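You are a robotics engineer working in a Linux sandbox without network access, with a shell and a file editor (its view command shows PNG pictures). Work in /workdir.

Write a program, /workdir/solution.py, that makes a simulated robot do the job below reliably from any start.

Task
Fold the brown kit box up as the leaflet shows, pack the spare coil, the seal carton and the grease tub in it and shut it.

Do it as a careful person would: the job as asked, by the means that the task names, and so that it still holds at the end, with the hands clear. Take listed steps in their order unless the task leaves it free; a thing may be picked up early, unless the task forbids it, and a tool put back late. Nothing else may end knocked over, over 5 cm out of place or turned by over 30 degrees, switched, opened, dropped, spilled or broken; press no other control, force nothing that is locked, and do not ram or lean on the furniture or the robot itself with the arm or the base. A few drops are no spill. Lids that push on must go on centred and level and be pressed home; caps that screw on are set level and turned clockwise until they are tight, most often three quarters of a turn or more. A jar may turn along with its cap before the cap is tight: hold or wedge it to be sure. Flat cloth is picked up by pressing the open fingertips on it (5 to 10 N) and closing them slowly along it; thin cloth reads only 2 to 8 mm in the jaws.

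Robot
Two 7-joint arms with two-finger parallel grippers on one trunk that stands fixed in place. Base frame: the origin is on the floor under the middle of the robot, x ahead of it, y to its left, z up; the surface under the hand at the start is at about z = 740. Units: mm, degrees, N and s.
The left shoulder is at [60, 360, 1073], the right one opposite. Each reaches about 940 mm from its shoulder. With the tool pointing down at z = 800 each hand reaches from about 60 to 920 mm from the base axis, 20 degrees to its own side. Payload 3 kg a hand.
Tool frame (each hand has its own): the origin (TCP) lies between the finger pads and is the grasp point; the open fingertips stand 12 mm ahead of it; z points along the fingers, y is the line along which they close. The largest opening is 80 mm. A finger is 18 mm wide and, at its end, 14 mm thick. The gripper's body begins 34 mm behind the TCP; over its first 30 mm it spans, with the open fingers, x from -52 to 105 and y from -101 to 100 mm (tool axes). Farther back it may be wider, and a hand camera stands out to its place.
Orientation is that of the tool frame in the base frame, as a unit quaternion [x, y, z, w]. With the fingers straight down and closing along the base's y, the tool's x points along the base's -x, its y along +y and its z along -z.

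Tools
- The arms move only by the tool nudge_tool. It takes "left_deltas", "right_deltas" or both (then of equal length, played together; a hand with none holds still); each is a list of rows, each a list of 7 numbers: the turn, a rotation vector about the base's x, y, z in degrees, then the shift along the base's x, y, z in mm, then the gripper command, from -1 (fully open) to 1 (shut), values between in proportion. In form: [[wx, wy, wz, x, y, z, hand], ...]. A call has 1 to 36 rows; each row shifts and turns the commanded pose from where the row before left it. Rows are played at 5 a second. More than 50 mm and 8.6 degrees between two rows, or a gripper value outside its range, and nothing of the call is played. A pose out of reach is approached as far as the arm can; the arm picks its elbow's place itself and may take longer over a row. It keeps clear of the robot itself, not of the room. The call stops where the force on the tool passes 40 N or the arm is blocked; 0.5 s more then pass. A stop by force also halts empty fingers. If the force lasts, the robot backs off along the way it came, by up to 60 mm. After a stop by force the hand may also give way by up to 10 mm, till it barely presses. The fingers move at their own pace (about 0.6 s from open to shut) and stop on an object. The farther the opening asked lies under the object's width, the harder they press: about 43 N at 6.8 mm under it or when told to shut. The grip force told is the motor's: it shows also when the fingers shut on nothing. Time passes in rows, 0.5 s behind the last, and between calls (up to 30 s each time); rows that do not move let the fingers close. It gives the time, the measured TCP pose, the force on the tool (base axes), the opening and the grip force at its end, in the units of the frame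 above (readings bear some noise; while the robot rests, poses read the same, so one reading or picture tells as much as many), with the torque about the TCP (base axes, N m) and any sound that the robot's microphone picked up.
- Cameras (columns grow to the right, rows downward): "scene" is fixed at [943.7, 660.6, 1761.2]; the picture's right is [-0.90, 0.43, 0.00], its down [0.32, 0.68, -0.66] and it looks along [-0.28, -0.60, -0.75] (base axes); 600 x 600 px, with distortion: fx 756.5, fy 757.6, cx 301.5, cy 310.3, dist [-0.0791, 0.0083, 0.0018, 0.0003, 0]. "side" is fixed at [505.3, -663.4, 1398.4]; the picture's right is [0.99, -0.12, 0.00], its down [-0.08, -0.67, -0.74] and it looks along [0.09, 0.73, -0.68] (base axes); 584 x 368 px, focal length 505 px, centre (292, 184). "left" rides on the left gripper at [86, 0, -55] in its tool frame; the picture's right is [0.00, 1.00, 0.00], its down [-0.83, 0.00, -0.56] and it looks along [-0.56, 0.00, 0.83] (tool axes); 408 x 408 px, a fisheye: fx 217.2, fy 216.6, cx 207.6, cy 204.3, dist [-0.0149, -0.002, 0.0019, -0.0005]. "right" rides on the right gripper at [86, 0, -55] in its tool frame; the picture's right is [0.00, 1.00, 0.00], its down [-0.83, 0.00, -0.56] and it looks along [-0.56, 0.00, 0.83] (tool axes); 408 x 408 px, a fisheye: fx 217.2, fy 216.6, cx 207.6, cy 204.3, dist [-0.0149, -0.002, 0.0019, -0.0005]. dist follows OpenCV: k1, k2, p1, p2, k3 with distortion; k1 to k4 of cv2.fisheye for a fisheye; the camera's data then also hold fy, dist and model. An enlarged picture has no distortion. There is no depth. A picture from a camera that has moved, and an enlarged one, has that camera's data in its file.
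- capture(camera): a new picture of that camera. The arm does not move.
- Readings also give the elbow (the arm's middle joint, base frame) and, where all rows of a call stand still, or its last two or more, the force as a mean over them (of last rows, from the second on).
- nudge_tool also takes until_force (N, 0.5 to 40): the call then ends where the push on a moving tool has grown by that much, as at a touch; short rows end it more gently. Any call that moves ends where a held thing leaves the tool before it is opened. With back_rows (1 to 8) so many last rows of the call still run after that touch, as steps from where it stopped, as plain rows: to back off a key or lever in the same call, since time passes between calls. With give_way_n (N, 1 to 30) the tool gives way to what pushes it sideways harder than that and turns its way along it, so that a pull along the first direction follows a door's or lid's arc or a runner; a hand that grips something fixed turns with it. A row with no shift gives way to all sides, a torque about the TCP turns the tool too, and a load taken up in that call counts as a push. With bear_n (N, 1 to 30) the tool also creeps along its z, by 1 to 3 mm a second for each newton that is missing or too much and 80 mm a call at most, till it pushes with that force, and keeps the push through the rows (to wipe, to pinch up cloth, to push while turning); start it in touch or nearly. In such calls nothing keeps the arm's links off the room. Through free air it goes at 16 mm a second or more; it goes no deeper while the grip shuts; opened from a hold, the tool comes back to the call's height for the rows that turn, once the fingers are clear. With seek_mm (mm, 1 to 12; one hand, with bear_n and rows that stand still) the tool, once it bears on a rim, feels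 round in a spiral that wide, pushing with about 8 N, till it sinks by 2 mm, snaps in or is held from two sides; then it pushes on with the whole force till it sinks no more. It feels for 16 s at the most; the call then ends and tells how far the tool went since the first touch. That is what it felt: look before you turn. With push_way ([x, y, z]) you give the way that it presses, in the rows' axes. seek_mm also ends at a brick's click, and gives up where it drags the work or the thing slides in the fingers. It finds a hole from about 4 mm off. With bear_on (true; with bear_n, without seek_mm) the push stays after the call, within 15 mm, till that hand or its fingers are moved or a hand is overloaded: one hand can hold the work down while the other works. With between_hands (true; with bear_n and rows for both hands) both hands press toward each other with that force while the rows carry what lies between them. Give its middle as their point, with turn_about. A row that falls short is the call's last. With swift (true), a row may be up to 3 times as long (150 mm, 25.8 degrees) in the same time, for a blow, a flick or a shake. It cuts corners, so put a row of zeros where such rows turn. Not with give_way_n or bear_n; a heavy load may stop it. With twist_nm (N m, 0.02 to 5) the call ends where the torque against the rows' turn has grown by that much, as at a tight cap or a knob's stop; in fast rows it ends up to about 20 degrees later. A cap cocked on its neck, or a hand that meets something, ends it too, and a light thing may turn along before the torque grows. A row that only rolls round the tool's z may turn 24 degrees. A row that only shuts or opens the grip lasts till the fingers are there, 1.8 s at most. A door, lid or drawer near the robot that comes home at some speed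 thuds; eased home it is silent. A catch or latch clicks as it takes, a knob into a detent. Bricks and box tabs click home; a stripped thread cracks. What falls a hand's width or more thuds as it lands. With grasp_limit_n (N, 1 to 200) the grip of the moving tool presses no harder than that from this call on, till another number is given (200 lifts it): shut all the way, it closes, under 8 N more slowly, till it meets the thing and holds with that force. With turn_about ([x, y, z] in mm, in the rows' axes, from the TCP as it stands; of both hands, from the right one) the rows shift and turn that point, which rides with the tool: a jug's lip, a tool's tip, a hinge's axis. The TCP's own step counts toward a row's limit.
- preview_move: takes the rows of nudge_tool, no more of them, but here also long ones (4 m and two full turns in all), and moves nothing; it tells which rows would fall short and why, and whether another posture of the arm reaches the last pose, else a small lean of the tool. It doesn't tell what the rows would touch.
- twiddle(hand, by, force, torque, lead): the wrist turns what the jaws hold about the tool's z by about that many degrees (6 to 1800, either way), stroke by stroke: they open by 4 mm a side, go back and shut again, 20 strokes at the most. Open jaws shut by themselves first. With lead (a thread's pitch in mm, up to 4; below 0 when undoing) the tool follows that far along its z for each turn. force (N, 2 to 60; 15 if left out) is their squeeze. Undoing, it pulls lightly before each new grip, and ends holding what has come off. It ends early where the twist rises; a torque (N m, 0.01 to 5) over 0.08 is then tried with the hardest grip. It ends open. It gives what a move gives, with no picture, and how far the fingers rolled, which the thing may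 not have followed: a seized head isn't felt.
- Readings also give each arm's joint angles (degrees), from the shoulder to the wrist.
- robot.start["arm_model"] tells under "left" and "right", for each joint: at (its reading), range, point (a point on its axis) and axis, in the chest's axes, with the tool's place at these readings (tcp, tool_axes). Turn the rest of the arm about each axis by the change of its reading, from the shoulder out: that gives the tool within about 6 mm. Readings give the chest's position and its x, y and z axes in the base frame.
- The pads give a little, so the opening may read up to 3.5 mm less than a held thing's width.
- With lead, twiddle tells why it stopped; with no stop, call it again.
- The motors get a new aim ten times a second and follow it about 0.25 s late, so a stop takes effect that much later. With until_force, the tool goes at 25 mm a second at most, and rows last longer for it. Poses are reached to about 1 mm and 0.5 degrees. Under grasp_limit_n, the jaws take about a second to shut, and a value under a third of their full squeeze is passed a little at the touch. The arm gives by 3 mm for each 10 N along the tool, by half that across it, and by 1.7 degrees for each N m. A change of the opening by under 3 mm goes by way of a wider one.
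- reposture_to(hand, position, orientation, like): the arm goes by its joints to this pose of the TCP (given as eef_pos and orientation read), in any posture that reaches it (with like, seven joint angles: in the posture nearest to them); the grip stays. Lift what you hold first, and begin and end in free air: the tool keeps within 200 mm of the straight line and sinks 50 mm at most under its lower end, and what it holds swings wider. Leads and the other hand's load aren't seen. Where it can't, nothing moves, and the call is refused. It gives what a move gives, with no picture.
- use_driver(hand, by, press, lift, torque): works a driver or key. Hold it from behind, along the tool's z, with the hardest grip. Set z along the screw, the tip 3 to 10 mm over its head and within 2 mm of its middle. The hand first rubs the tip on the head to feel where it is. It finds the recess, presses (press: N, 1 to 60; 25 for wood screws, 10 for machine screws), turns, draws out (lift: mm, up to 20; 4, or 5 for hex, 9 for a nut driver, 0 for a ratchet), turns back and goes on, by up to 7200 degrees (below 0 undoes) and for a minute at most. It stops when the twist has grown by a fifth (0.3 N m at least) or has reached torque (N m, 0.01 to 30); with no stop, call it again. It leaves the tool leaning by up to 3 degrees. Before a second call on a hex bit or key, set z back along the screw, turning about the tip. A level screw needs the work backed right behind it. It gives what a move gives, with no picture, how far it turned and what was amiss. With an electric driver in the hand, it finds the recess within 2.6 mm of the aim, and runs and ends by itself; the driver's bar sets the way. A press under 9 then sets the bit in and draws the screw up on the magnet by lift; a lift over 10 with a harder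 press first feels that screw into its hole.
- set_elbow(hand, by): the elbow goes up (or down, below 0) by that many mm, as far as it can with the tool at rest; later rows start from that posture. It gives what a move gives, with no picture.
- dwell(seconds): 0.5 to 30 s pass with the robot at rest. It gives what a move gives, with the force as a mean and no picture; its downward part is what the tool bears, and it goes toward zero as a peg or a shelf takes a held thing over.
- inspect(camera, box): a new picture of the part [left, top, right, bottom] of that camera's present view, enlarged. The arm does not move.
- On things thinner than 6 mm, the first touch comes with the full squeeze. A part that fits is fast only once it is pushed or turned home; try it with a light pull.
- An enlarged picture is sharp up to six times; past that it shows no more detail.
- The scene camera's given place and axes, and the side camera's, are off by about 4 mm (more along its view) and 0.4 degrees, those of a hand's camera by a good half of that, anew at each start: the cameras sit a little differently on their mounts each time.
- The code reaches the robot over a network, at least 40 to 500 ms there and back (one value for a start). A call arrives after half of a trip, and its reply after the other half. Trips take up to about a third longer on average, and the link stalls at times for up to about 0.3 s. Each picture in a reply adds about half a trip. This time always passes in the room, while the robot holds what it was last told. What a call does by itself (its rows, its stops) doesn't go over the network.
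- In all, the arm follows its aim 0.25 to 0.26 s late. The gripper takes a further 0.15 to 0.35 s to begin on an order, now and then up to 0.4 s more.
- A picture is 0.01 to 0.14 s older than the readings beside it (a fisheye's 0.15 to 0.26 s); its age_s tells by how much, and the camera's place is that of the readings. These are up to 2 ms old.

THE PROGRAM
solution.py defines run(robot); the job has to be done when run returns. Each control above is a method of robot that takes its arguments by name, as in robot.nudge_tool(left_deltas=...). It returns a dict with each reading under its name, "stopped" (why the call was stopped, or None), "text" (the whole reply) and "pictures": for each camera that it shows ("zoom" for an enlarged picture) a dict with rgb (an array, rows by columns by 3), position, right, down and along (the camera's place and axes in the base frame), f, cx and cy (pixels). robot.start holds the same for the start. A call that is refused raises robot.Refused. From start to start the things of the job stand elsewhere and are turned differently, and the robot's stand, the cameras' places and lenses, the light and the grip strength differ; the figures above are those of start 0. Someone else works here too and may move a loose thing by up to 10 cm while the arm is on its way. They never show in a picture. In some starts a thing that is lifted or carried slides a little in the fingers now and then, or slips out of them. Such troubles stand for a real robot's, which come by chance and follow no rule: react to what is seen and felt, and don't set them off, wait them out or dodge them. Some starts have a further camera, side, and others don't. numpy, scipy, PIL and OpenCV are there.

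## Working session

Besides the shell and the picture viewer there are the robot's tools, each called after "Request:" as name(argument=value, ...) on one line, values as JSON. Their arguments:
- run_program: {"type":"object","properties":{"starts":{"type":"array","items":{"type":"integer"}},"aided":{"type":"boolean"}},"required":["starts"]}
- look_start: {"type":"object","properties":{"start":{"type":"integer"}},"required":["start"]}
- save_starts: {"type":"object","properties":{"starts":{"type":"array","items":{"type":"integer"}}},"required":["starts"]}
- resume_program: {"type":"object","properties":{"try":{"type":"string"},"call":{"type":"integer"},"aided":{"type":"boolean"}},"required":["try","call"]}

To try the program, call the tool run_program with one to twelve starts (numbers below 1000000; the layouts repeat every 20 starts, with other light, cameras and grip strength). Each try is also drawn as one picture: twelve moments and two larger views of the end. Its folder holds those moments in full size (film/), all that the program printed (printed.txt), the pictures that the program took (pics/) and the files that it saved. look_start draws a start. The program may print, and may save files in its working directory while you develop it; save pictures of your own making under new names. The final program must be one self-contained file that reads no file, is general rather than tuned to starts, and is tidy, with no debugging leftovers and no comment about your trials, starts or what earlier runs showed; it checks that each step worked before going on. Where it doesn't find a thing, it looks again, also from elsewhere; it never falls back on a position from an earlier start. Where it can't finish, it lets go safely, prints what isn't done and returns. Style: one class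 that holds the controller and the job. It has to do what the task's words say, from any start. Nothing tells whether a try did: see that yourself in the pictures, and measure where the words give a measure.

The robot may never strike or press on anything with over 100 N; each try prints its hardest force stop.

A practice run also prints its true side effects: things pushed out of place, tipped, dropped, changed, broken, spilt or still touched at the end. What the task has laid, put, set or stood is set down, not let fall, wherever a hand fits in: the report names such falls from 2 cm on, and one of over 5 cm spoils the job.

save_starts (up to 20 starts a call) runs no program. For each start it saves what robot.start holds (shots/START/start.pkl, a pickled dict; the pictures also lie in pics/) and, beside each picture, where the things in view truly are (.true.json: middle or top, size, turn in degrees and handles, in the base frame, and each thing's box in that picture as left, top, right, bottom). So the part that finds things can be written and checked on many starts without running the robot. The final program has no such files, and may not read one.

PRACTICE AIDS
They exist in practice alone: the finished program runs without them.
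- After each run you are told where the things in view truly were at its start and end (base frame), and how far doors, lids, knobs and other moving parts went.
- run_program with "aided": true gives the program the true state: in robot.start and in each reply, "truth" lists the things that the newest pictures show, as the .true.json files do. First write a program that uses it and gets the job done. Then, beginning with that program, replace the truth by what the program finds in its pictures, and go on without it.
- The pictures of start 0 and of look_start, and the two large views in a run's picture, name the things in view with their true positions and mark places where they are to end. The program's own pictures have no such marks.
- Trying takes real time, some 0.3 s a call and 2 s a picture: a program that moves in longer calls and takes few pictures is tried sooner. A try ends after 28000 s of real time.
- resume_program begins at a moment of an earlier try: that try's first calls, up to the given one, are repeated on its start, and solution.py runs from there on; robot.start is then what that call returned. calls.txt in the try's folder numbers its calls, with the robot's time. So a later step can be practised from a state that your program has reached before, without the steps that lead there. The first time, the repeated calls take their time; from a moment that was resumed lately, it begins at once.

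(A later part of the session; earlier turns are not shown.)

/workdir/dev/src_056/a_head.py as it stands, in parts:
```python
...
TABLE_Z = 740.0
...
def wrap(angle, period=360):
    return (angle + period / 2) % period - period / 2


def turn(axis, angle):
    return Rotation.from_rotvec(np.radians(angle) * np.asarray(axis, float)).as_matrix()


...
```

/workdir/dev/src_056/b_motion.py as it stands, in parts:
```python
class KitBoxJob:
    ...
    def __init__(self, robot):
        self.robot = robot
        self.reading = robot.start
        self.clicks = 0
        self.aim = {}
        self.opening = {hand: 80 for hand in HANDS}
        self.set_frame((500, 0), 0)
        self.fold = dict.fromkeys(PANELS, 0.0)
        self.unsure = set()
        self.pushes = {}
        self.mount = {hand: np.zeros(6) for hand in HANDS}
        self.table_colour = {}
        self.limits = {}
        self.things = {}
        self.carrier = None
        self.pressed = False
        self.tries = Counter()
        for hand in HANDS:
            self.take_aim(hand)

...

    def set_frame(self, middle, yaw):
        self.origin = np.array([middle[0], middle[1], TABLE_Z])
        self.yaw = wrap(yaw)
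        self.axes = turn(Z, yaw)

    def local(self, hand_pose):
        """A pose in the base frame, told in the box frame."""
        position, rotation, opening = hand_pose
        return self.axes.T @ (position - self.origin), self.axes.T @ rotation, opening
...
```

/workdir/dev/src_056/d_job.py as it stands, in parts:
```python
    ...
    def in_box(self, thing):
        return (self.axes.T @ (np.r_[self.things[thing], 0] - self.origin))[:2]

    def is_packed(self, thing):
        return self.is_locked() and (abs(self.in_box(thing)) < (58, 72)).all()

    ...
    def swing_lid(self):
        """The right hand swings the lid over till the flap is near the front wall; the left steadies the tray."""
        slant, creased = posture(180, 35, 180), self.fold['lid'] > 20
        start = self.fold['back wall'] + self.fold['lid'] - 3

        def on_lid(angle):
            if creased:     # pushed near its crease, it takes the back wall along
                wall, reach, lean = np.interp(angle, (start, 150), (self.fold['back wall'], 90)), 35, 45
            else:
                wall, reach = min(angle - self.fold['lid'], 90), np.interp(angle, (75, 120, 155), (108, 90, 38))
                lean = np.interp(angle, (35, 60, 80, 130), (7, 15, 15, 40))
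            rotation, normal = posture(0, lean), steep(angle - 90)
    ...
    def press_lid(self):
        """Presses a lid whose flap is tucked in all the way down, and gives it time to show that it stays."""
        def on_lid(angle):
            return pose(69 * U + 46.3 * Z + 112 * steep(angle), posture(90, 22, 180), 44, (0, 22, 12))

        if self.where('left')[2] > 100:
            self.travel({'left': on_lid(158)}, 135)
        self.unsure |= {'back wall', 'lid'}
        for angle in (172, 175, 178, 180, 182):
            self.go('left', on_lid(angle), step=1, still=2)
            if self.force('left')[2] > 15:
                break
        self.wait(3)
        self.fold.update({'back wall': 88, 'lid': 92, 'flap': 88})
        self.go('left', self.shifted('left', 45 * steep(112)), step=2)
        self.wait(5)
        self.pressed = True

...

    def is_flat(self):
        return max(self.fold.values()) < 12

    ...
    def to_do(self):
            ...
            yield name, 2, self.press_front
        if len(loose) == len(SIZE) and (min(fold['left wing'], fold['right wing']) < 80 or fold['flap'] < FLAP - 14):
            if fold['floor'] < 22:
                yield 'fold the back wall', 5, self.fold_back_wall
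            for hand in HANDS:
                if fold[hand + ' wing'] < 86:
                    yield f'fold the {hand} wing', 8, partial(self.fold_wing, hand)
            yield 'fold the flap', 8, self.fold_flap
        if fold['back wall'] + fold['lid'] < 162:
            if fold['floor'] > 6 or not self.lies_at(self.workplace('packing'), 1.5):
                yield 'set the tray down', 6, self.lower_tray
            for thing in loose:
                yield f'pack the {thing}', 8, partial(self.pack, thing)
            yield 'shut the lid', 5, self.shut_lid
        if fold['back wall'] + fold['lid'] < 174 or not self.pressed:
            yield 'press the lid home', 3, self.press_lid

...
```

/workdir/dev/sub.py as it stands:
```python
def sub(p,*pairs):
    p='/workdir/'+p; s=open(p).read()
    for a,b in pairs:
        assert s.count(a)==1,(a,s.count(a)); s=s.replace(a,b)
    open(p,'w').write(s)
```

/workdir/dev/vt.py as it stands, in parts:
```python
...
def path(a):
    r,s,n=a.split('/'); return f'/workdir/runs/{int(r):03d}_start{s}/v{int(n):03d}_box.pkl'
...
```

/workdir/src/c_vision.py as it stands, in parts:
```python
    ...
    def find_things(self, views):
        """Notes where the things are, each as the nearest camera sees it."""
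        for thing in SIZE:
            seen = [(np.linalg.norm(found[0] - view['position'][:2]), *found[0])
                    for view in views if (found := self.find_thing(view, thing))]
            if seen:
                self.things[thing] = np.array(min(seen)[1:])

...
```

View /tmp/m.png

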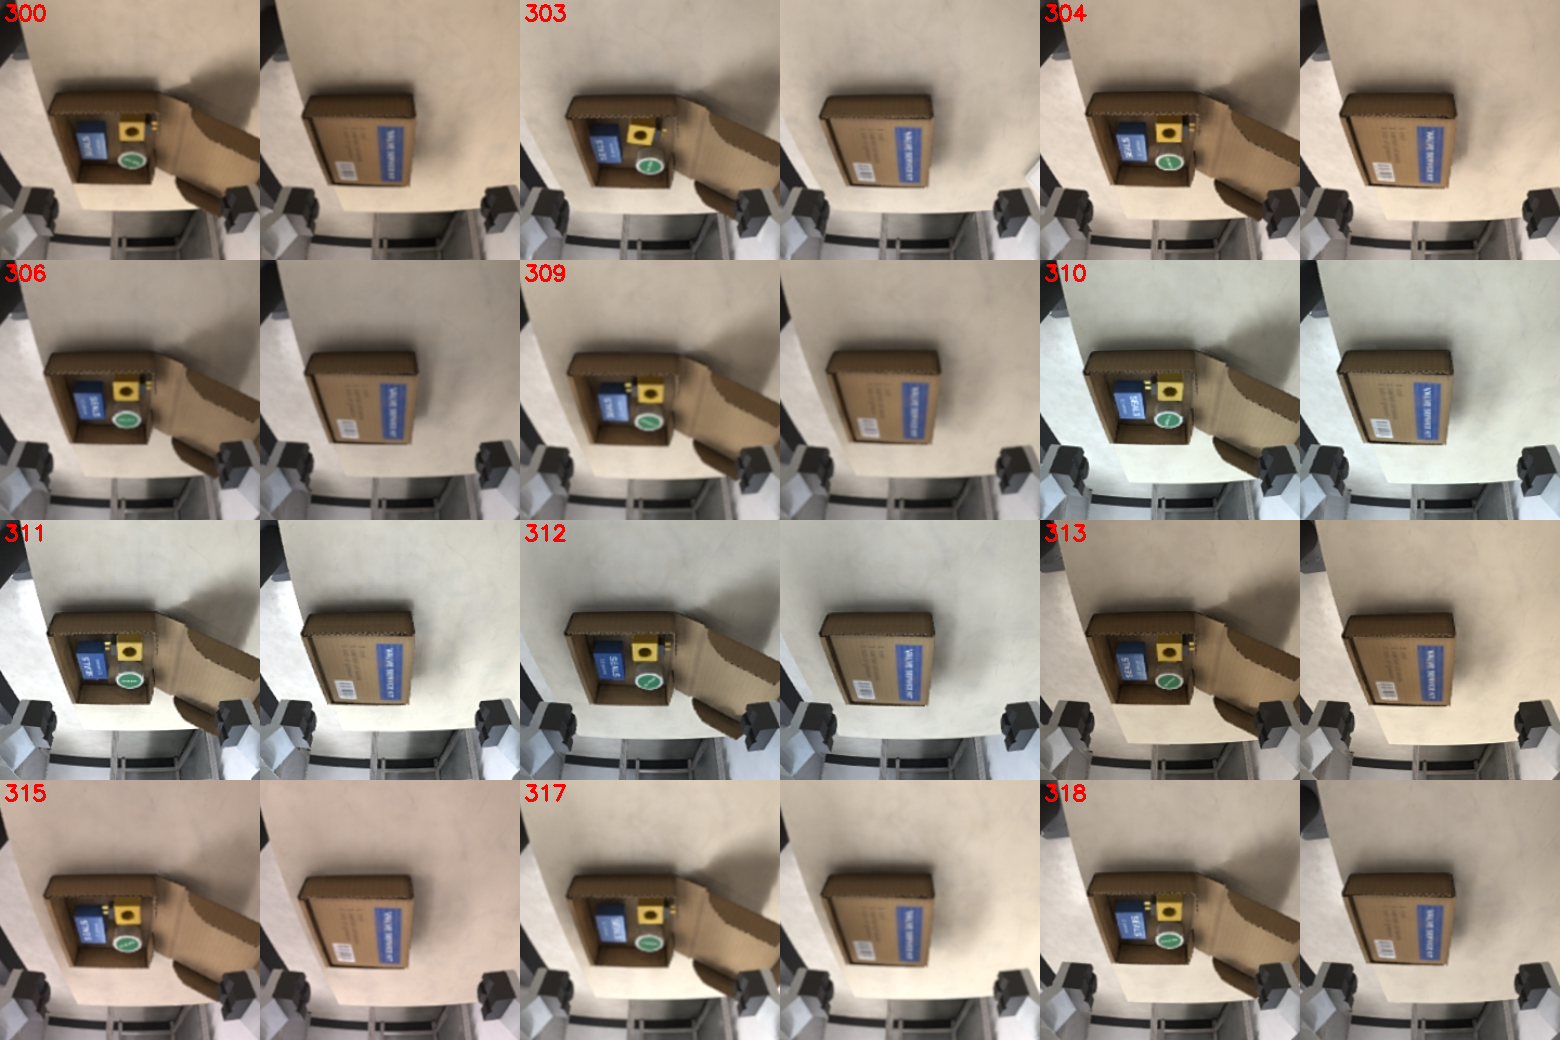

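```bash
cd /workdir/runs; for s in 281 284 286 287; do echo == $s; tail -9 053_start$s/log.txt | cut -c1-130 | grep -v '^reset\|^The'; done; ls ../start0/pics; ls ../*.png ../dev/*.png 2>/dev/null | head -20
```

```text
== 281
1464 shut_lid:1201 | f=91 l=82 | d1,-0,0 
1468 shut_lid:1202 | l=85 | d-11,-0,-1 
1474 press_lid:1215 | l=88 | d-11,-0,-1 
1477 press_lid:1215 | f=88 l=91 | d-10,-0,-1 
1481 press_lid:1215 | f=85 l=94 | d-10,-1,-1 
1502    v51 n2 0.98 d0,0,-1 bw=86/87 l=94/94 f=87/85
1507 END | bw=87 f=85 fw=89 iw=96 lbe=89 lfe=90 ls=90 lw=92 l=94 rbe=89 rfe=90 rs=89 rw=93 wt=83 | d0,0,-1 
== 284
1454 ## press the lid home @456,5,-0 sw0,-0 | | d-3,-0,0 
1466 press_lid:1215 | l=86 | d-3,-0,0 
1468 press_lid:1215 | l=88 | d-3,-0,0 
1470 press_lid:1215 | f=88 | d-3,-0,0 
1472 press_lid:1215 | l=93 | d-3,-0,0 
1475 press_lid:1215 | f=85 | d-3,-0,0 
1494    v46 n2 0.98 d-1,-0,0 bw=90/87 l=90/95
1494 END | bw=87 f=85 fw=89 iw=96 lbe=89 lfe=90 ls=90 lw=92 l=95 rbe=89 rfe=90 rs=90 rw=94 wt=83 | d-1,-0,0 
== 286
1374 shut_lid:1200 | l=82 | d1,-1,0 L-3,-1,2 R3,0,-1
1378 shut_lid:1201 | f=91 | d2,-1,0 
1382 shut_lid:1202 | l=86 | d-4,-1,0 
1390 press_lid:1215 | f=88 l=91 | d-5,-1,-1 
1394 press_lid:1215 | f=85 l=95 | d-5,-1,-1 
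1415    v44 n2 1.00 d0,0,-0 bw=86/87 l=92/95 f=87/84
1420 END | bw=87 f=84 fw=89 iw=96 lbe=89 lfe=90 ls=90 lw=90 l=95 rbe=89 rfe=90 rs=90 rw=94 wt=83 | d0,0,-0 
== 287
1493 shut_lid:1200 | f=98 l=81 | d-1,-0,-0 L-3,0,1 R4,-1,-1
1497 shut_lid:1201 | f=91 | d2,-0,-0 
1502 shut_lid:1202 | l=86 | d-3,-0,-0 
1511 press_lid:1215 | f=88 l=91 | d-4,-0,-0 
1515 press_lid:1215 | f=85 l=95 | d-3,-0,-0 
1537    v50 n2 1.00 d0,-0,0 bw=86/87 l=93/95 f=87/85
1542 END | bw=87 f=85 fw=89 iw=97 lbe=89 lfe=90 ls=90 lw=93 l=95 rbe=89 rfe=90 rs=90 rw=96 wt=82 | d0,-0,0 
000_left.json
000_left.png
000_right.json
000_right.png
000_scene.json
000_scene.png
000_side.json
000_side.png
```

```bash
cd /workdir; python3 - <<'E'
import sys; sys.path.insert(0,'dev')
from sub import sub
sub('src/d_job.py',
("(172, 175, 178, 180, 182)","(172, 175, 177, 179, 181)"),
("""        if fold['back wall'] + fold['lid'] < 162:""","""        if self.lid_angle() < 162:"""),
("""        if fold['back wall'] + fold['lid'] < 174 or""","""        if self.lid_angle() < 174 or"""),
("""        start = self.fold['back wall'] + self.fold['lid'] - 3""","""        start = self.lid_angle() - 3"""),
("""    def is_flat(self):""","""    def lid_angle(self):
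        \"\"\"How far the lid has swung up from the table; it is shut at 180.\"\"\"
        return self.fold['back wall'] + self.fold['lid']

    def is_flat(self):"""))
sub('src/b_motion.py',
("""        self.set_frame((500, 0), 0)
        self.fold =""","""        self.things = {}
        self.set_frame((500, 0), 0)
        self.fold ="""),
("""        self.limits = {}
        self.things = {}
""","""        self.limits = {}
"""),
("""    def set_frame(self, middle, yaw):
        self.origin = np.array([middle[0], middle[1], TABLE_Z])
        self.yaw = wrap(yaw)
        self.axes = turn(Z, yaw)
""","""    def set_frame(self, middle, yaw):
        \"\"\"Notes where the box lies, and with it the things that are packed.\"\"\"
        packed = {thing: self.in_box(thing) for thing in self.things if self.is_packed(thing)}
        self.origin = np.array([middle[0], middle[1], TABLE_Z])
        self.yaw = wrap(yaw)
        self.axes = turn(Z, yaw)
        self.things.update({thing: self.origin[:2] + self.axes[:2, :2] @ spot for thing, spot in packed.items()})
"""))
sub('src/c_vision.py',
("""        \"\"\"Notes where the things are, each as the nearest camera sees it.\"\"\"
""","""        \"\"\"Notes where the things are, each as the nearest camera sees it, unless the lid hides them.\"\"\"
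        if self.lid_angle() > 110:
            return
"""))
E
dev/build.sh dev/e.py
```

```text
(no output)
```

Request:
run_program(starts=[321,322,325,327,328,334,336,339,343,351,353,358], aided=true)

```text
start 321: the program ran to its end; ended at 1356 s after 1001 calls; force stops 0; side effects: none; picture: runs/057_start321/film.png
truly, at the start (base frame, mm): brown kit box middle [390.0, -89.0, 741.0], turned -114.0 degrees; spare coil middle [427.0, 167.0, 754.0], turned -111.0 degrees; brown kit box inside top [391.0, -90.0, 743.0], turned -114.0 degrees; seal carton middle [531.0, 97.0, 753.0], turned -155.0 degrees; grease tub middle [425.0, -312.0, 754.0], turned 148.0 degrees; sprue bush middle [528.0, 257.0, 761.0], turned -90.0 degrees; lifting eye middle [588.0, 257.0, 773.0], turned -90.0 degrees; locating ring middle [438.0, 252.0, 745.0], turned 90.0 degrees; guide pillar middle [528.0, 317.0, 761.0], turned -90.0 degrees; return spring middle [588.0, 317.0, 769.0], turned -90.0 degrees; pin holder middle [558.0, 317.0, 754.0], turned -90.0 degrees; brown kit box left side middle [432.0, 5.0, 741.0], turned to 0.0 degrees (shut 90.0, open 0.0); brown kit box right lid wing middle [514.0, -248.0, 741.0], turned to 0.0 degrees (shut 90.0, open 0.0); core insert middle [438.0, 315.0, 751.0], turned -90.0 degrees; brown kit box left back ear middle [514.0, -32.0, 741.0], turned to 0.0 degrees (shut 90.0, open 0.0); brown kit box lid flap middle [624.0, -195.0, 741.0], turned to 0.0 degrees (shut 90.0, open 0.0)
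truly, at the end (base frame, mm): brown kit box middle [428.0, -65.0, 741.0], turned -91.0 degrees; spare coil middle [466.0, -30.0, 757.0], turned -91.0 degrees; brown kit box inside top [429.0, -65.0, 743.0], turned -91.0 degrees; seal carton middle [404.0, -63.0, 756.0], turned 89.0 degrees; grease tub middle [461.0, -96.0, 756.0], turned 146.0 degrees; brown kit box left lid wing middle [433.0, 11.0, 767.0], turned to 92.8 degrees (shut 90.0, open 0.0); brown kit box right lid wing middle [431.0, -141.0, 768.0], turned to 94.6 degrees (shut 90.0, open 0.0); brown kit box left side middle [429.0, 17.0, 763.0], turned to 89.7 degrees (shut 90.0, open 0.0); brown kit box right side middle [426.0, -147.0, 763.0], turned to 89.4 degrees (shut 90.0, open 0.0); brown kit box right back ear middle [493.0, -123.0, 763.0], turned to 89.3 degrees (shut 90.0, open 0.0); brown kit box left back ear middle [494.0, -9.0, 763.0], turned to 89.3 degrees (shut 90.0, open 0.0); brown kit box lid middle [435.0, -65.0, 784.0], turned to 93.7 degrees (shut 90.0, open 0.0); sprue bush middle [528.0, 257.0, 761.0], turned -90.0 degrees; brown kit box left front ear middle [363.0, -9.0, 763.0], turned to 89.5 degrees (shut 90.0, open 0.0); brown kit box right front ear middle [361.0, -118.0, 763.0], turned to 89.5 degrees (shut 90.0, open 0.0); locating ring middle [438.0, 252.0, 745.0], turned 90.0 degrees
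truly, parts that move: brown kit box left side turns from 90 (shut) to 0 (open) degrees: 0 at the start, 0 to 154.9 on the way, 89.7 at the end; brown kit box right lid wing turns from 90 (shut) to 0 (open) degrees: 0 at the start, 0 to 162.3 on the way, 94.6 at the end; brown kit box left back ear turns from 90 (shut) to 0 (open) degrees: 0 at the start, -60.1 to 145.9 on the way, 89.3 at the end; brown kit box lid flap turns from 90 (shut) to 0 (open) degrees: 0 at the start, 0 to 105.6 on the way, 85.9 at the end; brown kit box right back ear turns from 90 (shut) to 0 (open) degrees: 0 at the start, -59.4 to 149.4 on the way, 89.3 at the end; brown kit box back wall turns from 90 (shut) to 0 (open) degrees: -0 at the start, -2.5 to 90.6 on the way, 87.1 at the end; brown kit box lid turns from 90 (shut) to 0 (open) degrees: -0 at the start, -0.2 to 93.7 on the way, 93.7 at the end; brown kit box right side turns from 90 (shut) to 0 (open) degrees: 0 at the start, 0 to 154.7 on the way, 89.4 at the end

start 322: the program ran to its end; ended at 1672 s after 1073 calls; force stops 0; side effects: none; picture: runs/057_start322/film.png
truly, at the start (base frame, mm): brown kit box middle [473.0, -91.0, 741.0], turned -87.0 degrees; spare coil middle [474.0, 64.0, 754.0], turned 155.0 degrees; brown kit box inside top [475.0, -91.0, 743.0], turned -87.0 degrees; seal carton middle [621.0, 98.0, 753.0], turned 0.0 degrees; grease tub middle [370.0, -325.0, 754.0], turned 88.0 degrees; lifting eye middle [588.0, 307.0, 773.0], turned -90.0 degrees; sprue bush middle [528.0, 307.0, 761.0], turned -90.0 degrees; brown kit box right side middle [478.0, -194.0, 741.0], turned to 0.0 degrees (shut 90.0, open 0.0); brown kit box right back ear middle [568.0, -189.0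, 741.0], turned to 0.0 degrees (shut 90.0, open 0.0); return spring middle [588.0, 367.0, 769.0], turned -90.0 degrees; brown kit box right front ear middle [385.0, -199.0, 741.0], turned to -0.0 degrees (shut 90.0, open 0.0); guide pillar middle [528.0, 367.0, 761.0], turned -90.0 degrees; brown kit box left back ear middle [558.0, 16.0, 741.0], turned to 0.0 degrees (shut 90.0, open 0.0); locating ring middle [438.0, 302.0, 745.0], turned 90.0 degrees; pin holder middle [558.0, 367.0, 754.0], turned -90.0 degrees; brown kit box right lid wing middle [656.0, -175.0, 741.0], turned to 0.0 degrees (shut 90.0, open 0.0)
truly, at the end (base frame, mm): brown kit box middle [421.0, -6.0, 741.0], turned -91.0 degrees; spare coil middle [460.0, 26.0, 757.0], turned -92.0 degrees; brown kit box inside top [423.0, -6.0, 743.0], turned -91.0 degrees; seal carton middle [399.0, -5.0, 756.0], turned -91.0 degrees; grease tub middle [455.0, -40.0, 756.0], turned 87.0 degrees; brown kit box right lid wing middle [425.0, -82.0, 767.0], turned to 94.9 degrees (shut 90.0, open 0.0); brown kit box right side middle [420.0, -88.0, 763.0], turned to 89.4 degrees (shut 90.0, open 0.0); brown kit box right back ear middle [486.0, -65.0, 763.0], turned to 89.3 degrees (shut 90.0, open 0.0); sprue bush middle [528.0, 307.0, 761.0], turned -90.0 degrees; brown kit box lid middle [429.0, -6.0, 783.0], turned to 94.0 degrees (shut 90.0, open 0.0); brown kit box right front ear middle [355.0, -59.0, 763.0], turned to 89.5 degrees (shut 90.0, open 0.0); lifting eye middle [588.0, 307.0, 773.0], turned -90.0 degrees; brown kit box back wall middle [492.0, -7.0, 763.0], turned to 87.1 degrees (shut 90.0, open 0.0); guide pillar middle [528.0, 367.0, 761.0], turned -90.0 degrees; locating ring middle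 [438.0, 302.0, 745.0], turned 90.0 degrees; brown kit box wall top middle [355.0, -5.0, 785.0], turned to 83.5 degrees (shut 90.0, open 0.0)
truly, parts that move: brown kit box right side turns from 90 (shut) to 0 (open) degrees: 0 at the start, 0 to 156.7 on the way, 89.4 at the end; brown kit box right back ear turns from 90 (shut) to 0 (open) degrees: 0 at the start, -65.8 to 145.9 on the way, 89.3 at the end; brown kit box right front ear turns from 90 (shut) to 0 (open) degrees: -0 at the start, -64.6 to 145.6 on the way, 89.5 at the end; brown kit box left back ear turns from 90 (shut) to 0 (open) degrees: 0 at the start, -60.9 to 149.7 on the way, 89.3 at the end; brown kit box right lid wing turns from 90 (shut) to 0 (open) degrees: 0 at the start, 0 to 161.5 on the way, 94.9 at the end; brown kit box back wall turns from 90 (shut) to 0 (open) degrees: -0 at the start, -2.5 to 90.6 on the way, 87.1 at the end; brown kit box front wall turns from 90 (shut) to 0 (open) degrees: -0 at the start, -0.1 to 90.7 on the way, 89.3 at the end; brown kit box wall top turns from 90 (shut) to 0 (open) degrees: -0 at the start, -0.6 to 97.8 on the way, 83.5 at the end

start 325: the program ran to its end; ended at 1464 s after 1102 calls; force stops 1, the hardest at 40 N; side effects: none; picture: runs/057_start325/film.png
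truly, at the start (base frame, mm): brown kit box middle [458.0, -85.0, 741.0], turned -102.0 degrees; spare coil middle [360.0, 112.0, 754.0], turned 30.0 degrees; brown kit box inside top [459.0, -85.0, 743.0], turned -102.0 degrees; seal carton middle [637.0, 60.0, 753.0], turned 18.0 degrees; grease tub middle [516.0, -310.0, 754.0], turned 111.0 degrees; brown kit box right back ear middle [524.0, -205.0, 741.0], turned to 0.0 degrees (shut 90.0, open 0.0); brown kit box right lid wing middle [613.0, -214.0, 741.0], turned to 0.0 degrees (shut 90.0, open 0.0); brown kit box right side middle [436.0, -186.0, 741.0], turned to 0.0 degrees (shut 90.0, open 0.0); lifting eye middle [588.0, 257.0, 773.0], turned -90.0 degrees; brown kit box back wall middle [546.0, -104.0, 741.0], turned to -0.0 degrees (shut 90.0, open 0.0); sprue bush middle [528.0, 257.0, 761.0], turned -90.0 degrees; brown kit box left back ear middle [567.0, -3.0, 741.0], turned to 0.0 degrees (shut 90.0, open 0.0); brown kit box lid middle [630.0, -122.0, 741.0], turned to -0.0 degrees (shut 90.0, open 0.0); brown kit box left side middle [479.0, 16.0, 741.0], turned to 0.0 degrees (shut 90.0, open 0.0); brown kit box left lid wing middle [652.0, -32.0, 741.0], turned to 0.0 degrees (shut 90.0, open 0.0); return spring middle [588.0, 317.0, 769.0], turned -90.0 degrees
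truly, at the end (base frame, mm): brown kit box middle [423.0, -60.0, 741.0], turned -90.0 degrees; spare coil middle [461.0, -24.0, 757.0], turned -90.0 degrees; brown kit box inside top [424.0, -60.0, 743.0], turned -90.0 degrees; seal carton middle [398.0, -58.0, 756.0], turned -91.0 degrees; grease tub middle [457.0, -92.0, 756.0], turned 116.0 degrees; brown kit box left lid wing middle [427.0, 16.0, 767.0], turned to 93.4 degrees (shut 90.0, open 0.0); brown kit box right lid wing middle [427.0, -136.0, 767.0], turned to 93.5 degrees (shut 90.0, open 0.0); brown kit box left side middle [423.0, 22.0, 763.0], turned to 89.8 degrees (shut 90.0, open 0.0); brown kit box right side middle [422.0, -142.0, 763.0], turned to 89.5 degrees (shut 90.0, open 0.0); brown kit box left back ear middle [489.0, -3.0, 763.0], turned to 89.3 degrees (shut 90.0, open 0.0); brown kit box right back ear middle [488.0, -118.0, 763.0], turned to 89.3 degrees (shut 90.0, open 0.0); brown kit box lid middle [430.0, -60.0, 783.0], turned to 93.8 degrees (shut 90.0, open 0.0); sprue bush middle [528.0, 257.0, 761.0], turned -90.0 degrees; brown kit box left front ear middle [357.0, -5.0, 763.0], turned to 89.5 degrees (shut 90.0, open 0.0); brown kit box right front ear middle [357.0, -114.0, 763.0], turned to 89.5 degrees (shut 90.0, open 0.0); locating ring middle [438.0, 252.0, 745.0], turned 90.0 degrees
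truly, parts that move: brown kit box right back ear turns from 90 (shut) to 0 (open) degrees: 0 at the start, -65.4 to 147 on the way, 89.3 at the end; brown kit box right lid wing turns from 90 (shut) to 0 (open) degrees: 0 at the start, 0 to 160 on the way, 93.5 at the end; brown kit box right side turns from 90 (shut) to 0 (open) degrees: 0 at the start, 0 to 156.6 on the way, 89.5 at the end; brown kit box back wall turns from 90 (shut) to 0 (open) degrees: -0 at the start, -3.3 to 90.6 on the way, 87.1 at the end; brown kit box left back ear turns from 90 (shut) to 0 (open) degrees: 0 at the start, -53 to 147.3 on the way, 89.3 at the end; brown kit box lid turns from 90 (shut) to 0 (open) degrees: -0 at the start, -0.4 to 93.8 on the way, 93.8 at the end; brown kit box left side turns from 90 (shut) to 0 (open) degrees: 0 at the start, 0 to 152.8 on the way, 89.8 at the end; brown kit box left lid wing turns from 90 (shut) to 0 (open) degrees: 0 at the start, -0.1 to 161.6 on the way, 93.4 at the end

start 327: the program ran to its end; ended at 1570 s after 1231 calls; force stops 2, the hardest at 40 N; side effects: none; picture: runs/057_start327/film.png
truly, at the start (base frame, mm): brown kit box middle [469.0, 36.0, 741.0], turned -83.0 degrees; spare coil middle [591.0, 187.0, 754.0], turned -26.0 degrees; brown kit box inside top [471.0, 36.0, 743.0], turned -83.0 degrees; seal carton middle [378.0, 203.0, 753.0], turned -110.0 degrees; grease tub middle [458.0, -159.0, 754.0], turned 169.0 degrees; lifting eye middle [588.0, 307.0, 773.0], turned -90.0 degrees; return spring middle [588.0, 367.0, 769.0], turned -90.0 degrees; sprue bush middle [528.0, 307.0, 761.0], turned -90.0 degrees; guide pillar middle [528.0, 367.0, 761.0], turned -90.0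 degrees; return spring middle [588.0, 427.0, 769.0], turned -90.0 degrees; pin holder middle [558.0, 367.0, 754.0], turned -90.0 degrees; guide pillar middle [528.0, 427.0, 761.0], turned -90.0 degrees; brown kit box right back ear middle [571.0, -56.0, 741.0], turned to 0.0 degrees (shut 90.0, open 0.0); brown kit box right side middle [482.0, -67.0, 741.0], turned to 0.0 degrees (shut 90.0, open 0.0); brown kit box right lid wing middle [658.0, -35.0, 741.0], turned to 0.0 degrees (shut 90.0, open 0.0); core insert middle [438.0, 365.0, 751.0], turned -90.0 degrees
truly, at the end (base frame, mm): brown kit box middle [421.0, -17.0, 741.0], turned -91.0 degrees; spare coil middle [460.0, 18.0, 757.0], turned -90.0 degrees; brown kit box inside top [423.0, -17.0, 743.0], turned -91.0 degrees; seal carton middle [397.0, -16.0, 756.0], turned -90.0 degrees; grease tub middle [456.0, -49.0, 756.0], turned 78.0 degrees; brown kit box right lid wing middle [425.0, -92.0, 767.0], turned to 95.9 degrees (shut 90.0, open 0.0); brown kit box right side middle [420.0, -98.0, 763.0], turned to 89.3 degrees (shut 90.0, open 0.0); brown kit box right back ear middle [486.0, -75.0, 763.0], turned to 89.4 degrees (shut 90.0, open 0.0); sprue bush middle [528.0, 307.0, 761.0], turned -90.0 degrees; brown kit box lid middle [428.0, -17.0, 783.0], turned to 94.0 degrees (shut 90.0, open 0.0); brown kit box right front ear middle [355.0, -71.0, 763.0], turned to 89.5 degrees (shut 90.0, open 0.0); lifting eye middle [588.0, 307.0, 773.0], turned -90.0 degrees; brown kit box back wall middle [491.0, -17.0, 763.0], turned to 87.1 degrees (shut 90.0, open 0.0); guide pillar middle [528.0, 367.0, 761.0], turned -90.0 degrees; locating ring middle [438.0, 302.0, 745.0], turned 90.0 degrees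; brown kit box wall top middle [355.0, -16.0, 785.0], turned to 84.5 degrees (shut 90.0, open 0.0)
truly, parts that move: brown kit box right back ear turns from 90 (shut) to 0 (open) degrees: 0 at the start, -58.3 to 146.2 on the way, 89.4 at the end; brown kit box right side turns from 90 (shut) to 0 (open) degrees: 0 at the start, 0 to 154.4 on the way, 89.3 at the end; brown kit box right lid wing turns from 90 (shut) to 0 (open) degrees: 0 at the start, -0.1 to 164.1 on the way, 95.9 at the end; brown kit box left side turns from 90 (shut) to 0 (open) degrees: 0 at the start, 0 to 155.3 on the way, 89.9 at the end; brown kit box left back ear turns from 90 (shut) to 0 (open) degrees: 0 at the start, -61.3 to 146.7 on the way, 89.3 at the end; brown kit box left front ear turns from 90 (shut) to 0 (open) degrees: -0 at the start, -61.3 to 148.2 on the way, 89.5 at the end; brown kit box right front ear turns from 90 (shut) to 0 (open) degrees: -0 at the start, -58.4 to 146.2 on the way, 89.5 at the end; brown kit box front wall turns from 90 (shut) to 0 (open) degrees: -0 at the start, -0.1 to 90.6 on the way, 89.3 at the end

start 328: the program ran to its end; ended at 1448 s after 1029 calls; force stops 0; side effects: none; picture: runs/057_start328/film.png
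truly, at the start (base frame, mm): brown kit box middle [548.0, 43.0, 741.0], turned -120.0 degrees; spare coil middle [686.0, 205.0, 754.0], turned 122.0 degrees; brown kit box inside top [550.0, 43.0, 743.0], turned -120.0 degrees; seal carton middle [546.0, 239.0, 753.0], turned 4.0 degrees; grease tub middle [505.0, -140.0, 754.0], turned -63.0 degrees; brown kit box right back ear middle [575.0, -91.0, 741.0], turned to 0.0 degrees (shut 90.0, open 0.0); brown kit box right lid wing middle [657.0, -126.0, 741.0], turned to 0.0 degrees (shut 90.0, open 0.0); brown kit box right side middle [497.0, -46.0, 741.0], turned to 0.0 degrees (shut 90.0, open 0.0); brown kit box back wall middle [627.0, -2.0, 741.0], turned to -0.0 degrees (shut 90.0, open 0.0); brown kit box lid middle [701.0, -44.0, 741.0], turned to -0.0 degrees (shut 90.0, open 0.0); sprue bush middle [628.0, 357.0, 761.0], turned -90.0 degrees; locating ring middle [538.0, 352.0, 745.0], turned 90.0 degrees; spacer block middle [443.0, 407.0, 757.0], turned -90.0 degrees; core insert middle [538.0, 415.0, 751.0], turned -90.0 degrees; brown kit box lid flap middle [771.0, -85.0, 741.0], turned to 0.0 degrees (shut 90.0, open 0.0); guide pillar middle [628.0, 417.0, 761.0], turned -90.0 degrees
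truly, at the end (base frame, mm): brown kit box middle [446.0, -5.0, 741.0], turned -91.0 degrees; brown kit box inside top [447.0, -5.0, 743.0], turned -91.0 degrees; grease tub middle [481.0, -36.0, 756.0], turned -153.0 degrees; brown kit box right lid wing middle [449.0, -80.0, 768.0], turned to 95.3 degrees (shut 90.0, open 0.0); brown kit box right side middle [445.0, -87.0, 763.0], turned to 89.7 degrees (shut 90.0, open 0.0); brown kit box right back ear middle [511.0, -63.0, 763.0], turned to 89.3 degrees (shut 90.0, open 0.0); brown kit box lid middle [453.0, -5.0, 784.0], turned to 93.4 degrees (shut 90.0, open 0.0); brown kit box right front ear middle [379.0, -59.0, 763.0], turned to 89.5 degrees (shut 90.0, open 0.0); brown kit box back wall middle [516.0, -6.0, 763.0], turned to 87.1 degrees (shut 90.0, open 0.0); brown kit box wall top middle [379.0, -4.0, 785.0], turned to 84.4 degrees (shut 90.0, open 0.0); locating ring middle [538.0, 352.0, 745.0], turned 90.0 degrees; brown kit box lid flap middle [388.0, -4.0, 766.0], turned to 86.0 degrees (shut 90.0, open 0.0); spacer block middle [443.0, 407.0, 757.0], turned -90.0 degrees; brown kit box inner wall middle [383.0, -4.0, 764.0], turned to 94.6 degrees (shut 90.0, open 0.0); brown kit box front wall middle [376.0, -4.0, 763.0], turned to 89.3 degrees (shut 90.0, open 0.0); sprue bush middle [628.0, 357.0, 761.0], turned -90.0 degrees
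truly, parts that move: brown kit box right back ear turns from 90 (shut) to 0 (open) degrees: 0 at the start, -59.1 to 146.3 on the way, 89.3 at the end; brown kit box right lid wing turns from 90 (shut) to 0 (open) degrees: 0 at the start, -0.1 to 162.6 on the way, 95.3 at the end; brown kit box right side turns from 90 (shut) to 0 (open) degrees: 0 at the start, 0 to 154.6 on the way, 89.7 at the end; brown kit box back wall turns from 90 (shut) to 0 (open) degrees: -0 at the start, -2.8 to 90.6 on the way, 87.1 at the end; brown kit box lid turns from 90 (shut) to 0 (open) degrees: -0 at the start, -0.2 to 93.4 on the way, 93.4 at the end; brown kit box lid flap turns from 90 (shut) to 0 (open) degrees: 0 at the start, 0 to 102.9 on the way, 86 at the end; brown kit box left front ear turns from 90 (shut) to 0 (open) degrees: -0 at the start, -60.8 to 147.1 on the way, 89.5 at the end; brown kit box inner wall turns from 90 (shut) to 0 (open) degrees: 0 at the start, -1.3 to 108.5 on the way, 94.6 at the end

start 334: the program ran to its end; ended at 1413 s after 1108 calls; force stops 1, the hardest at 40 N; side effects: none; picture: runs/057_start334/film.png
truly, at the start (base frame, mm): brown kit box middle [589.0, 60.0, 741.0], turned -110.0 degrees; spare coil middle [456.0, 232.0, 754.0], turned -113.0 degrees; brown kit box inside top [591.0, 60.0, 743.0], turned -110.0 degrees; seal carton middle [534.0, 322.0, 753.0], turned -36.0 degrees; grease tub middle [526.0, -262.0, 754.0], turned 34.0 degrees; sprue bush middle [628.0, 407.0, 761.0], turned -90.0 degrees; lifting eye middle [688.0, 407.0, 773.0], turned -90.0 degrees; locating ring middle [538.0, 402.0, 745.0], turned 90.0 degrees; brown kit box left front ear middle [538.0, 189.0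, 741.0], turned to -0.0 degrees (shut 90.0, open 0.0); brown kit box left side middle [625.0, 157.0, 741.0], turned to 0.0 degrees (shut 90.0, open 0.0); guide pillar middle [628.0, 467.0, 761.0], turned -90.0 degrees; core insert middle [538.0, 465.0, 751.0], turned -90.0 degrees; return spring middle [688.0, 467.0, 769.0], turned -90.0 degrees; brown kit box right back ear middle [638.0, -67.0, 741.0], turned to 0.0 degrees (shut 90.0, open 0.0); pin holder middle [658.0, 467.0, 754.0], turned -90.0 degrees; spacer block middle [443.0, 457.0, 757.0], turned -90.0 degrees
truly, at the end (base frame, mm): brown kit box middle [446.0, 0.0, 741.0], turned -90.0 degrees; spare coil middle [478.0, 33.0, 757.0], turned 90.0 degrees; brown kit box inside top [448.0, 0.0, 743.0], turned -90.0 degrees; seal carton middle [421.0, 0.0, 756.0], turned -90.0 degrees; grease tub middle [481.0, -33.0, 756.0], turned 35.0 degrees; brown kit box right lid wing middle [451.0, -76.0, 767.0], turned to 94.9 degrees (shut 90.0, open 0.0); brown kit box right side middle [446.0, -82.0, 763.0], turned to 89.8 degrees (shut 90.0, open 0.0); brown kit box right back ear middle [512.0, -58.0, 763.0], turned to 89.3 degrees (shut 90.0, open 0.0); brown kit box lid middle [454.0, 0.0, 783.0], turned to 93.9 degrees (shut 90.0, open 0.0); brown kit box right front ear middle [380.0, -54.0, 763.0], turned to 89.5 degrees (shut 90.0, open 0.0); brown kit box back wall middle [517.0, 0.0, 763.0], turned to 87.1 degrees (shut 90.0, open 0.0); brown kit box wall top middle [380.0, 0.0, 785.0], turned to 85.4 degrees (shut 90.0, open 0.0); brown kit box lid flap middle [389.0, 0.0, 765.0], turned to 85.6 degrees (shut 90.0, open 0.0); brown kit box inner wall middle [384.0, 0.0, 764.0], turned to 93.7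 degrees (shut 90.0, open 0.0); brown kit box front wall middle [377.0, 0.0, 763.0], turned to 89.3 degrees (shut 90.0, open 0.0); locating ring middle [538.0, 402.0, 745.0], turned 90.0 degrees
truly, parts that move: brown kit box left front ear turns from 90 (shut) to 0 (open) degrees: -0 at the start, -64.3 to 153.9 on the way, 89.5 at the end; brown kit box left side turns from 90 (shut) to 0 (open) degrees: 0 at the start, 0 to 156.4 on the way, 89.6 at the end; brown kit box right back ear turns from 90 (shut) to 0 (open) degrees: 0 at the start, -66.1 to 147 on the way, 89.3 at the end; brown kit box inner wall turns from 90 (shut) to 0 (open) degrees: 0 at the start, -1.5 to 108.6 on the way, 93.7 at the end; brown kit box wall top turns from 90 (shut) to 0 (open) degrees: -0 at the start, -0.6 to 98.3 on the way, 85.4 at the end; brown kit box front wall turns from 90 (shut) to 0 (open) degrees: -0 at the start, -0.1 to 90.6 on the way, 89.3 at the end; brown kit box right side turns from 90 (shut) to 0 (open) degrees: 0 at the start, -0.1 to 156.8 on the way, 89.8 at the end; brown kit box right front ear turns from 90 (shut) to 0 (open) degrees: -0 at the start, -64 to 152.2 on the way, 89.5 at the end

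start 336: the program ran to its end; ended at 1366 s after 1076 calls; force stops 0; side effects: none; picture: runs/057_start336/film.png
truly, at the start (base frame, mm): brown kit box middle [399.0, -71.0, 741.0], turned -125.0 degrees; spare coil middle [670.0, 158.0, 754.0], turned -61.0 degrees; brown kit box inside top [400.0, -72.0, 743.0], turned -125.0 degrees; seal carton middle [581.0, 73.0, 753.0], turned 7.0 degrees; grease tub middle [550.0, -340.0, 754.0], turned 68.0 degrees; brown kit box right lid wing middle [492.0, -250.0, 741.0], turned to 0.0 degrees (shut 90.0, open 0.0); brown kit box lid middle [543.0, -172.0, 741.0], turned to -0.0 degrees (shut 90.0, open 0.0); brown kit box right back ear middle [414.0, -207.0, 741.0], turned to 0.0 degrees (shut 90.0, open 0.0); lifting eye middle [588.0, 307.0, 773.0], turned -90.0 degrees; brown kit box lid flap middle [610.0, -218.0, 741.0], turned to 0.0 degrees (shut 90.0, open 0.0); sprue bush middle [528.0, 307.0, 761.0], turned -90.0 degrees; brown kit box back wall middle [473.0, -123.0, 741.0], turned to -0.0 degrees (shut 90.0, open 0.0); return spring middle [588.0, 367.0, 769.0], turned -90.0 degrees; guide pillar middle [528.0, 367.0, 761.0], turned -90.0 degrees; locating ring middle [438.0, 302.0, 745.0], turned 90.0 degrees; brown kit box left lid wing middle [599.0, -97.0, 741.0], turned to 0.0 degrees (shut 90.0, open 0.0)
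truly, at the end (base frame, mm): brown kit box middle [425.0, -8.0, 741.0], turned -89.0 degrees; spare coil middle [454.0, 28.0, 757.0], turned 91.0 degrees; brown kit box inside top [427.0, -8.0, 743.0], turned -89.0 degrees; seal carton middle [400.0, -8.0, 756.0], turned -89.0 degrees; grease tub middle [461.0, -38.0, 756.0], turned 69.0 degrees; brown kit box right lid wing middle [431.0, -84.0, 767.0], turned to 93.4 degrees (shut 90.0, open 0.0); brown kit box right side middle [426.0, -89.0, 763.0], turned to 89.3 degrees (shut 90.0, open 0.0); sprue bush middle [528.0, 307.0, 761.0], turned -90.0 degrees; brown kit box lid middle [432.0, -7.0, 783.0], turned to 93.8 degrees (shut 90.0, open 0.0); brown kit box right front ear middle [360.0, -63.0, 763.0], turned to 89.5 degrees (shut 90.0, open 0.0); lifting eye middle [588.0, 307.0, 773.0], turned -90.0 degrees; brown kit box back wall middle [495.0, -7.0, 763.0], turned to 87.1 degrees (shut 90.0, open 0.0); locating ring middle [438.0, 302.0, 745.0], turned 90.0 degrees; guide pillar middle [528.0, 367.0, 761.0], turned -90.0 degrees; brown kit box wall top middle [359.0, -8.0, 785.0], turned to 85.8 degrees (shut 90.0, open 0.0); core insert middle [438.0, 365.0, 751.0], turned -90.0 degrees
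truly, parts that move: brown kit box right lid wing turns from 90 (shut) to 0 (open) degrees: 0 at the start, -0.1 to 160.3 on the way, 93.4 at the end; brown kit box lid turns from 90 (shut) to 0 (open) degrees: -0 at the start, -0.4 to 93.8 on the way, 93.8 at the end; brown kit box right back ear turns from 90 (shut) to 0 (open) degrees: 0 at the start, -63.2 to 147.6 on the way, 89.3 at the end; brown kit box lid flap turns from 90 (shut) to 0 (open) degrees: 0 at the start, 0 to 103.3 on the way, 85.7 at the end; brown kit box back wall turns from 90 (shut) to 0 (open) degrees: -0 at the start, -2.5 to 90.6 on the way, 87.1 at the end; brown kit box left lid wing turns from 90 (shut) to 0 (open) degrees: 0 at the start, -0.1 to 160.1 on the way, 92 at the end; brown kit box right side turns from 90 (shut) to 0 (open) degrees: 0 at the start, 0 to 155.9 on the way, 89.3 at the end; brown kit box left back ear turns from 90 (shut) to 0 (open) degrees: 0 at the start, -62.7 to 147.2 on the way, 89.3 at the end

start 339: the program ran to its end; ended at 1357 s after 990 calls; force stops 0; side effects: none; picture: runs/057_start339/film.png
truly, at the start (base frame, mm): brown kit box middle [547.0, -62.0, 741.0], turned -103.0 degrees; spare coil middle [745.0, 146.0, 754.0], turned -26.0 degrees; brown kit box inside top [548.0, -63.0, 743.0], turned -103.0 degrees; seal carton middle [470.0, 219.0, 753.0], turned -147.0 degrees; grease tub middle [506.0, -337.0, 754.0], turned 171.0 degrees; brown kit box right side middle [524.0, -163.0, 741.0], turned to 0.0 degrees (shut 90.0, open 0.0); brown kit box right back ear middle [612.0, -182.0, 741.0], turned to 0.0 degrees (shut 90.0, open 0.0); brown kit box right front ear middle [434.0, -143.0, 741.0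], turned to -0.0 degrees (shut 90.0, open 0.0); lifting eye middle [688.0, 307.0, 773.0], turned -90.0 degrees; sprue bush middle [628.0, 307.0, 761.0], turned -90.0 degrees; brown kit box right lid wing middle [701.0, -192.0, 741.0], turned to 0.0 degrees (shut 90.0, open 0.0); return spring middle [688.0, 367.0, 769.0], turned -90.0 degrees; brown kit box back wall middle [635.0, -82.0, 741.0], turned to -0.0 degrees (shut 90.0, open 0.0); guide pillar middle [628.0, 367.0, 761.0], turned -90.0 degrees; brown kit box front wall middle [458.0, -43.0, 741.0], turned to -0.0 degrees (shut 90.0, open 0.0); locating ring middle [538.0, 302.0, 745.0], turned 90.0 degrees
truly, at the end (base frame, mm): brown kit box middle [441.0, -9.0, 741.0], turned -90.0 degrees; brown kit box inside top [443.0, -9.0, 743.0], turned -90.0 degrees; seal carton middle [418.0, -10.0, 756.0], turned -91.0 degrees; grease tub middle [475.0, -42.0, 756.0], turned 171.0 degrees; brown kit box right lid wing middle [445.0, -85.0, 767.0], turned to 94.4 degrees (shut 90.0, open 0.0); brown kit box right side middle [440.0, -91.0, 763.0], turned to 89.4 degrees (shut 90.0, open 0.0); brown kit box right back ear middle [507.0, -67.0, 763.0], turned to 89.3 degrees (shut 90.0, open 0.0); brown kit box lid middle [448.0, -9.0, 783.0], turned to 94.0 degrees (shut 90.0, open 0.0); brown kit box right front ear middle [375.0, -63.0, 763.0], turned to 89.5 degrees (shut 90.0, open 0.0); brown kit box back wall middle [511.0, -10.0, 763.0], turned to 87.1 degrees (shut 90.0, open 0.0); spacer block middle [443.0, 357.0, 757.0], turned -90.0 degrees; locating ring middle [538.0, 302.0, 745.0], turned 90.0 degrees; brown kit box wall top middle [375.0, -9.0, 785.0], turned to 83.9 degrees (shut 90.0,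 open 0.0); core insert middle [538.0, 365.0, 751.0], turned -90.0 degrees; brown kit box lid flap middle [383.0, -9.0, 765.0], turned to 85.5 degrees (shut 90.0, open 0.0); brown kit box inner wall middle [379.0, -9.0, 764.0], turned to 95.1 degrees (shut 90.0, open 0.0)
truly, parts that move: brown kit box right side turns from 90 (shut) to 0 (open) degrees: 0 at the start, 0 to 155.3 on the way, 89.4 at the end; brown kit box right back ear turns from 90 (shut) to 0 (open) degrees: 0 at the start, -61.3 to 149.2 on the way, 89.3 at the end; brown kit box right front ear turns from 90 (shut) to 0 (open) degrees: -0 at the start, -61.4 to 147.7 on the way, 89.5 at the end; brown kit box right lid wing turns from 90 (shut) to 0 (open) degrees: 0 at the start, -0.1 to 161.4 on the way, 94.4 at the end; brown kit box back wall turns from 90 (shut) to 0 (open) degrees: -0 at the start, -3 to 90.6 on the way, 87.1 at the end; brown kit box front wall turns from 90 (shut) to 0 (open) degrees: -0 at the start, -0.1 to 90.6 on the way, 89.3 at the end; brown kit box left front ear turns from 90 (shut) to 0 (open) degrees: -0 at the start, -62.6 to 148.8 on the way, 89.5 at the end; brown kit box wall top turns from 90 (shut) to 0 (open) degrees: -0 at the start, -0.8 to 97.9 on the way, 83.9 at the end

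start 343: the program ran to its end; ended at 1512 s after 1011 calls; force stops 0; side effects: none; picture: runs/057_start343/film.png
truly, at the start (base frame, mm): brown kit box middle [412.0, -26.0, 741.0], turned -23.0 degrees; spare coil middle [663.0, 337.0, 754.0], turned 160.0 degrees; brown kit box inside top [413.0, -24.0, 743.0], turned -23.0 degrees; seal carton middle [359.0, 291.0, 753.0], turned 37.0 degrees; grease tub middle [563.0, -177.0, 754.0], turned 168.0 degrees; brown kit box lid flap middle [511.0, 212.0, 741.0], turned to 0.0 degrees (shut 90.0, open 0.0); brown kit box left lid wing middle [395.0, 175.0, 741.0], turned to 0.0 degrees (shut 90.0, open 0.0); brown kit box right front ear middle [471.0, -151.0, 741.0], turned to -0.0 degrees (shut 90.0, open 0.0); brown kit box right side middle [507.0, -65.0, 741.0], turned to 0.0 degrees (shut 90.0, open 0.0); sprue bush middle [528.0, 407.0, 761.0], turned -90.0 degrees; locating ring middle [438.0, 402.0, 745.0], turned 90.0 degrees; brown kit box lid middle [480.0, 137.0, 741.0], turned to 0.0 degrees (shut 90.0, open 0.0); lifting eye middle [588.0, 407.0, 773.0], turned -90.0 degrees; brown kit box right back ear middle [542.0, 18.0, 741.0], turned to 0.0 degrees (shut 90.0, open 0.0); brown kit box left back ear middle [352.0, 97.0, 741.0], turned to 0.0 degrees (shut 90.0, open 0.0); core insert middle [438.0, 465.0, 751.0], turned -90.0 degrees
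truly, at the end (base frame, mm): brown kit box middle [422.0, 2.0, 741.0], turned -90.0 degrees; spare coil middle [445.0, 36.0, 757.0], turned -92.0 degrees; brown kit box inside top [424.0, 2.0, 743.0], turned -90.0 degrees; seal carton middle [390.0, 3.0, 756.0], turned 89.0 degrees; grease tub middle [456.0, -30.0, 756.0], turned 78.0 degrees; brown kit box right lid wing middle [426.0, -73.0, 767.0], turned to 95.0 degrees (shut 90.0, open 0.0); brown kit box right side middle [422.0, -79.0, 763.0], turned to 89.4 degrees (shut 90.0, open 0.0); brown kit box right back ear middle [488.0, -55.0, 763.0], turned to 89.3 degrees (shut 90.0, open 0.0); brown kit box lid middle [429.0, 2.0, 783.0], turned to 94.0 degrees (shut 90.0, open 0.0); brown kit box back wall middle [492.0, 2.0, 763.0], turned to 87.1 degrees (shut 90.0, open 0.0); brown kit box wall top middle [356.0, 3.0, 785.0], turned to 87.4 degrees (shut 90.0, open 0.0); sprue bush middle [528.0, 407.0, 761.0], turned -90.0 degrees; brown kit box lid flap middle [364.0, 3.0, 765.0], turned to 85.5 degrees (shut 90.0, open 0.0); brown kit box inner wall middle [360.0, 3.0, 764.0], turned to 91.7 degrees (shut 90.0, open 0.0); brown kit box front wall middle [353.0, 3.0, 763.0], turned to 89.3 degrees (shut 90.0, open 0.0); lifting eye middle [588.0, 407.0, 773.0], turned -90.0 degrees
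truly, parts that move: brown kit box lid flap turns from 90 (shut) to 0 (open) degrees: 0 at the start, 0 to 104 on the way, 85.5 at the end; brown kit box left lid wing turns from 90 (shut) to 0 (open) degrees: 0 at the start, -0.1 to 161 on the way, 91.8 at the end; brown kit box right front ear turns from 90 (shut) to 0 (open) degrees: -0 at the start, -63.3 to 149.2 on the way, 89.5 at the end; brown kit box right side turns from 90 (shut) to 0 (open) degrees: 0 at the start, 0 to 155.9 on the way, 89.4 at the end; brown kit box lid turns from 90 (shut) to 0 (open) degrees: 0 at the start, -0.4 to 94 on the way, 94 at the end; brown kit box right back ear turns from 90 (shut) to 0 (open) degrees: 0 at the start, -63.2 to 146.4 on the way, 89.3 at the end; brown kit box left back ear turns from 90 (shut) to 0 (open) degrees: 0 at the start, -59.3 to 148.8 on the way, 89.3 at the end; brown kit box right lid wing turns from 90 (shut) to 0 (open) degrees: 0 at the start, -0.1 to 161.8 on the way, 95 at the end

start 351: the program ran to its end; ended at 1549 s after 1036 calls; force stops 0; side effects: none; picture: runs/057_start351/film.png
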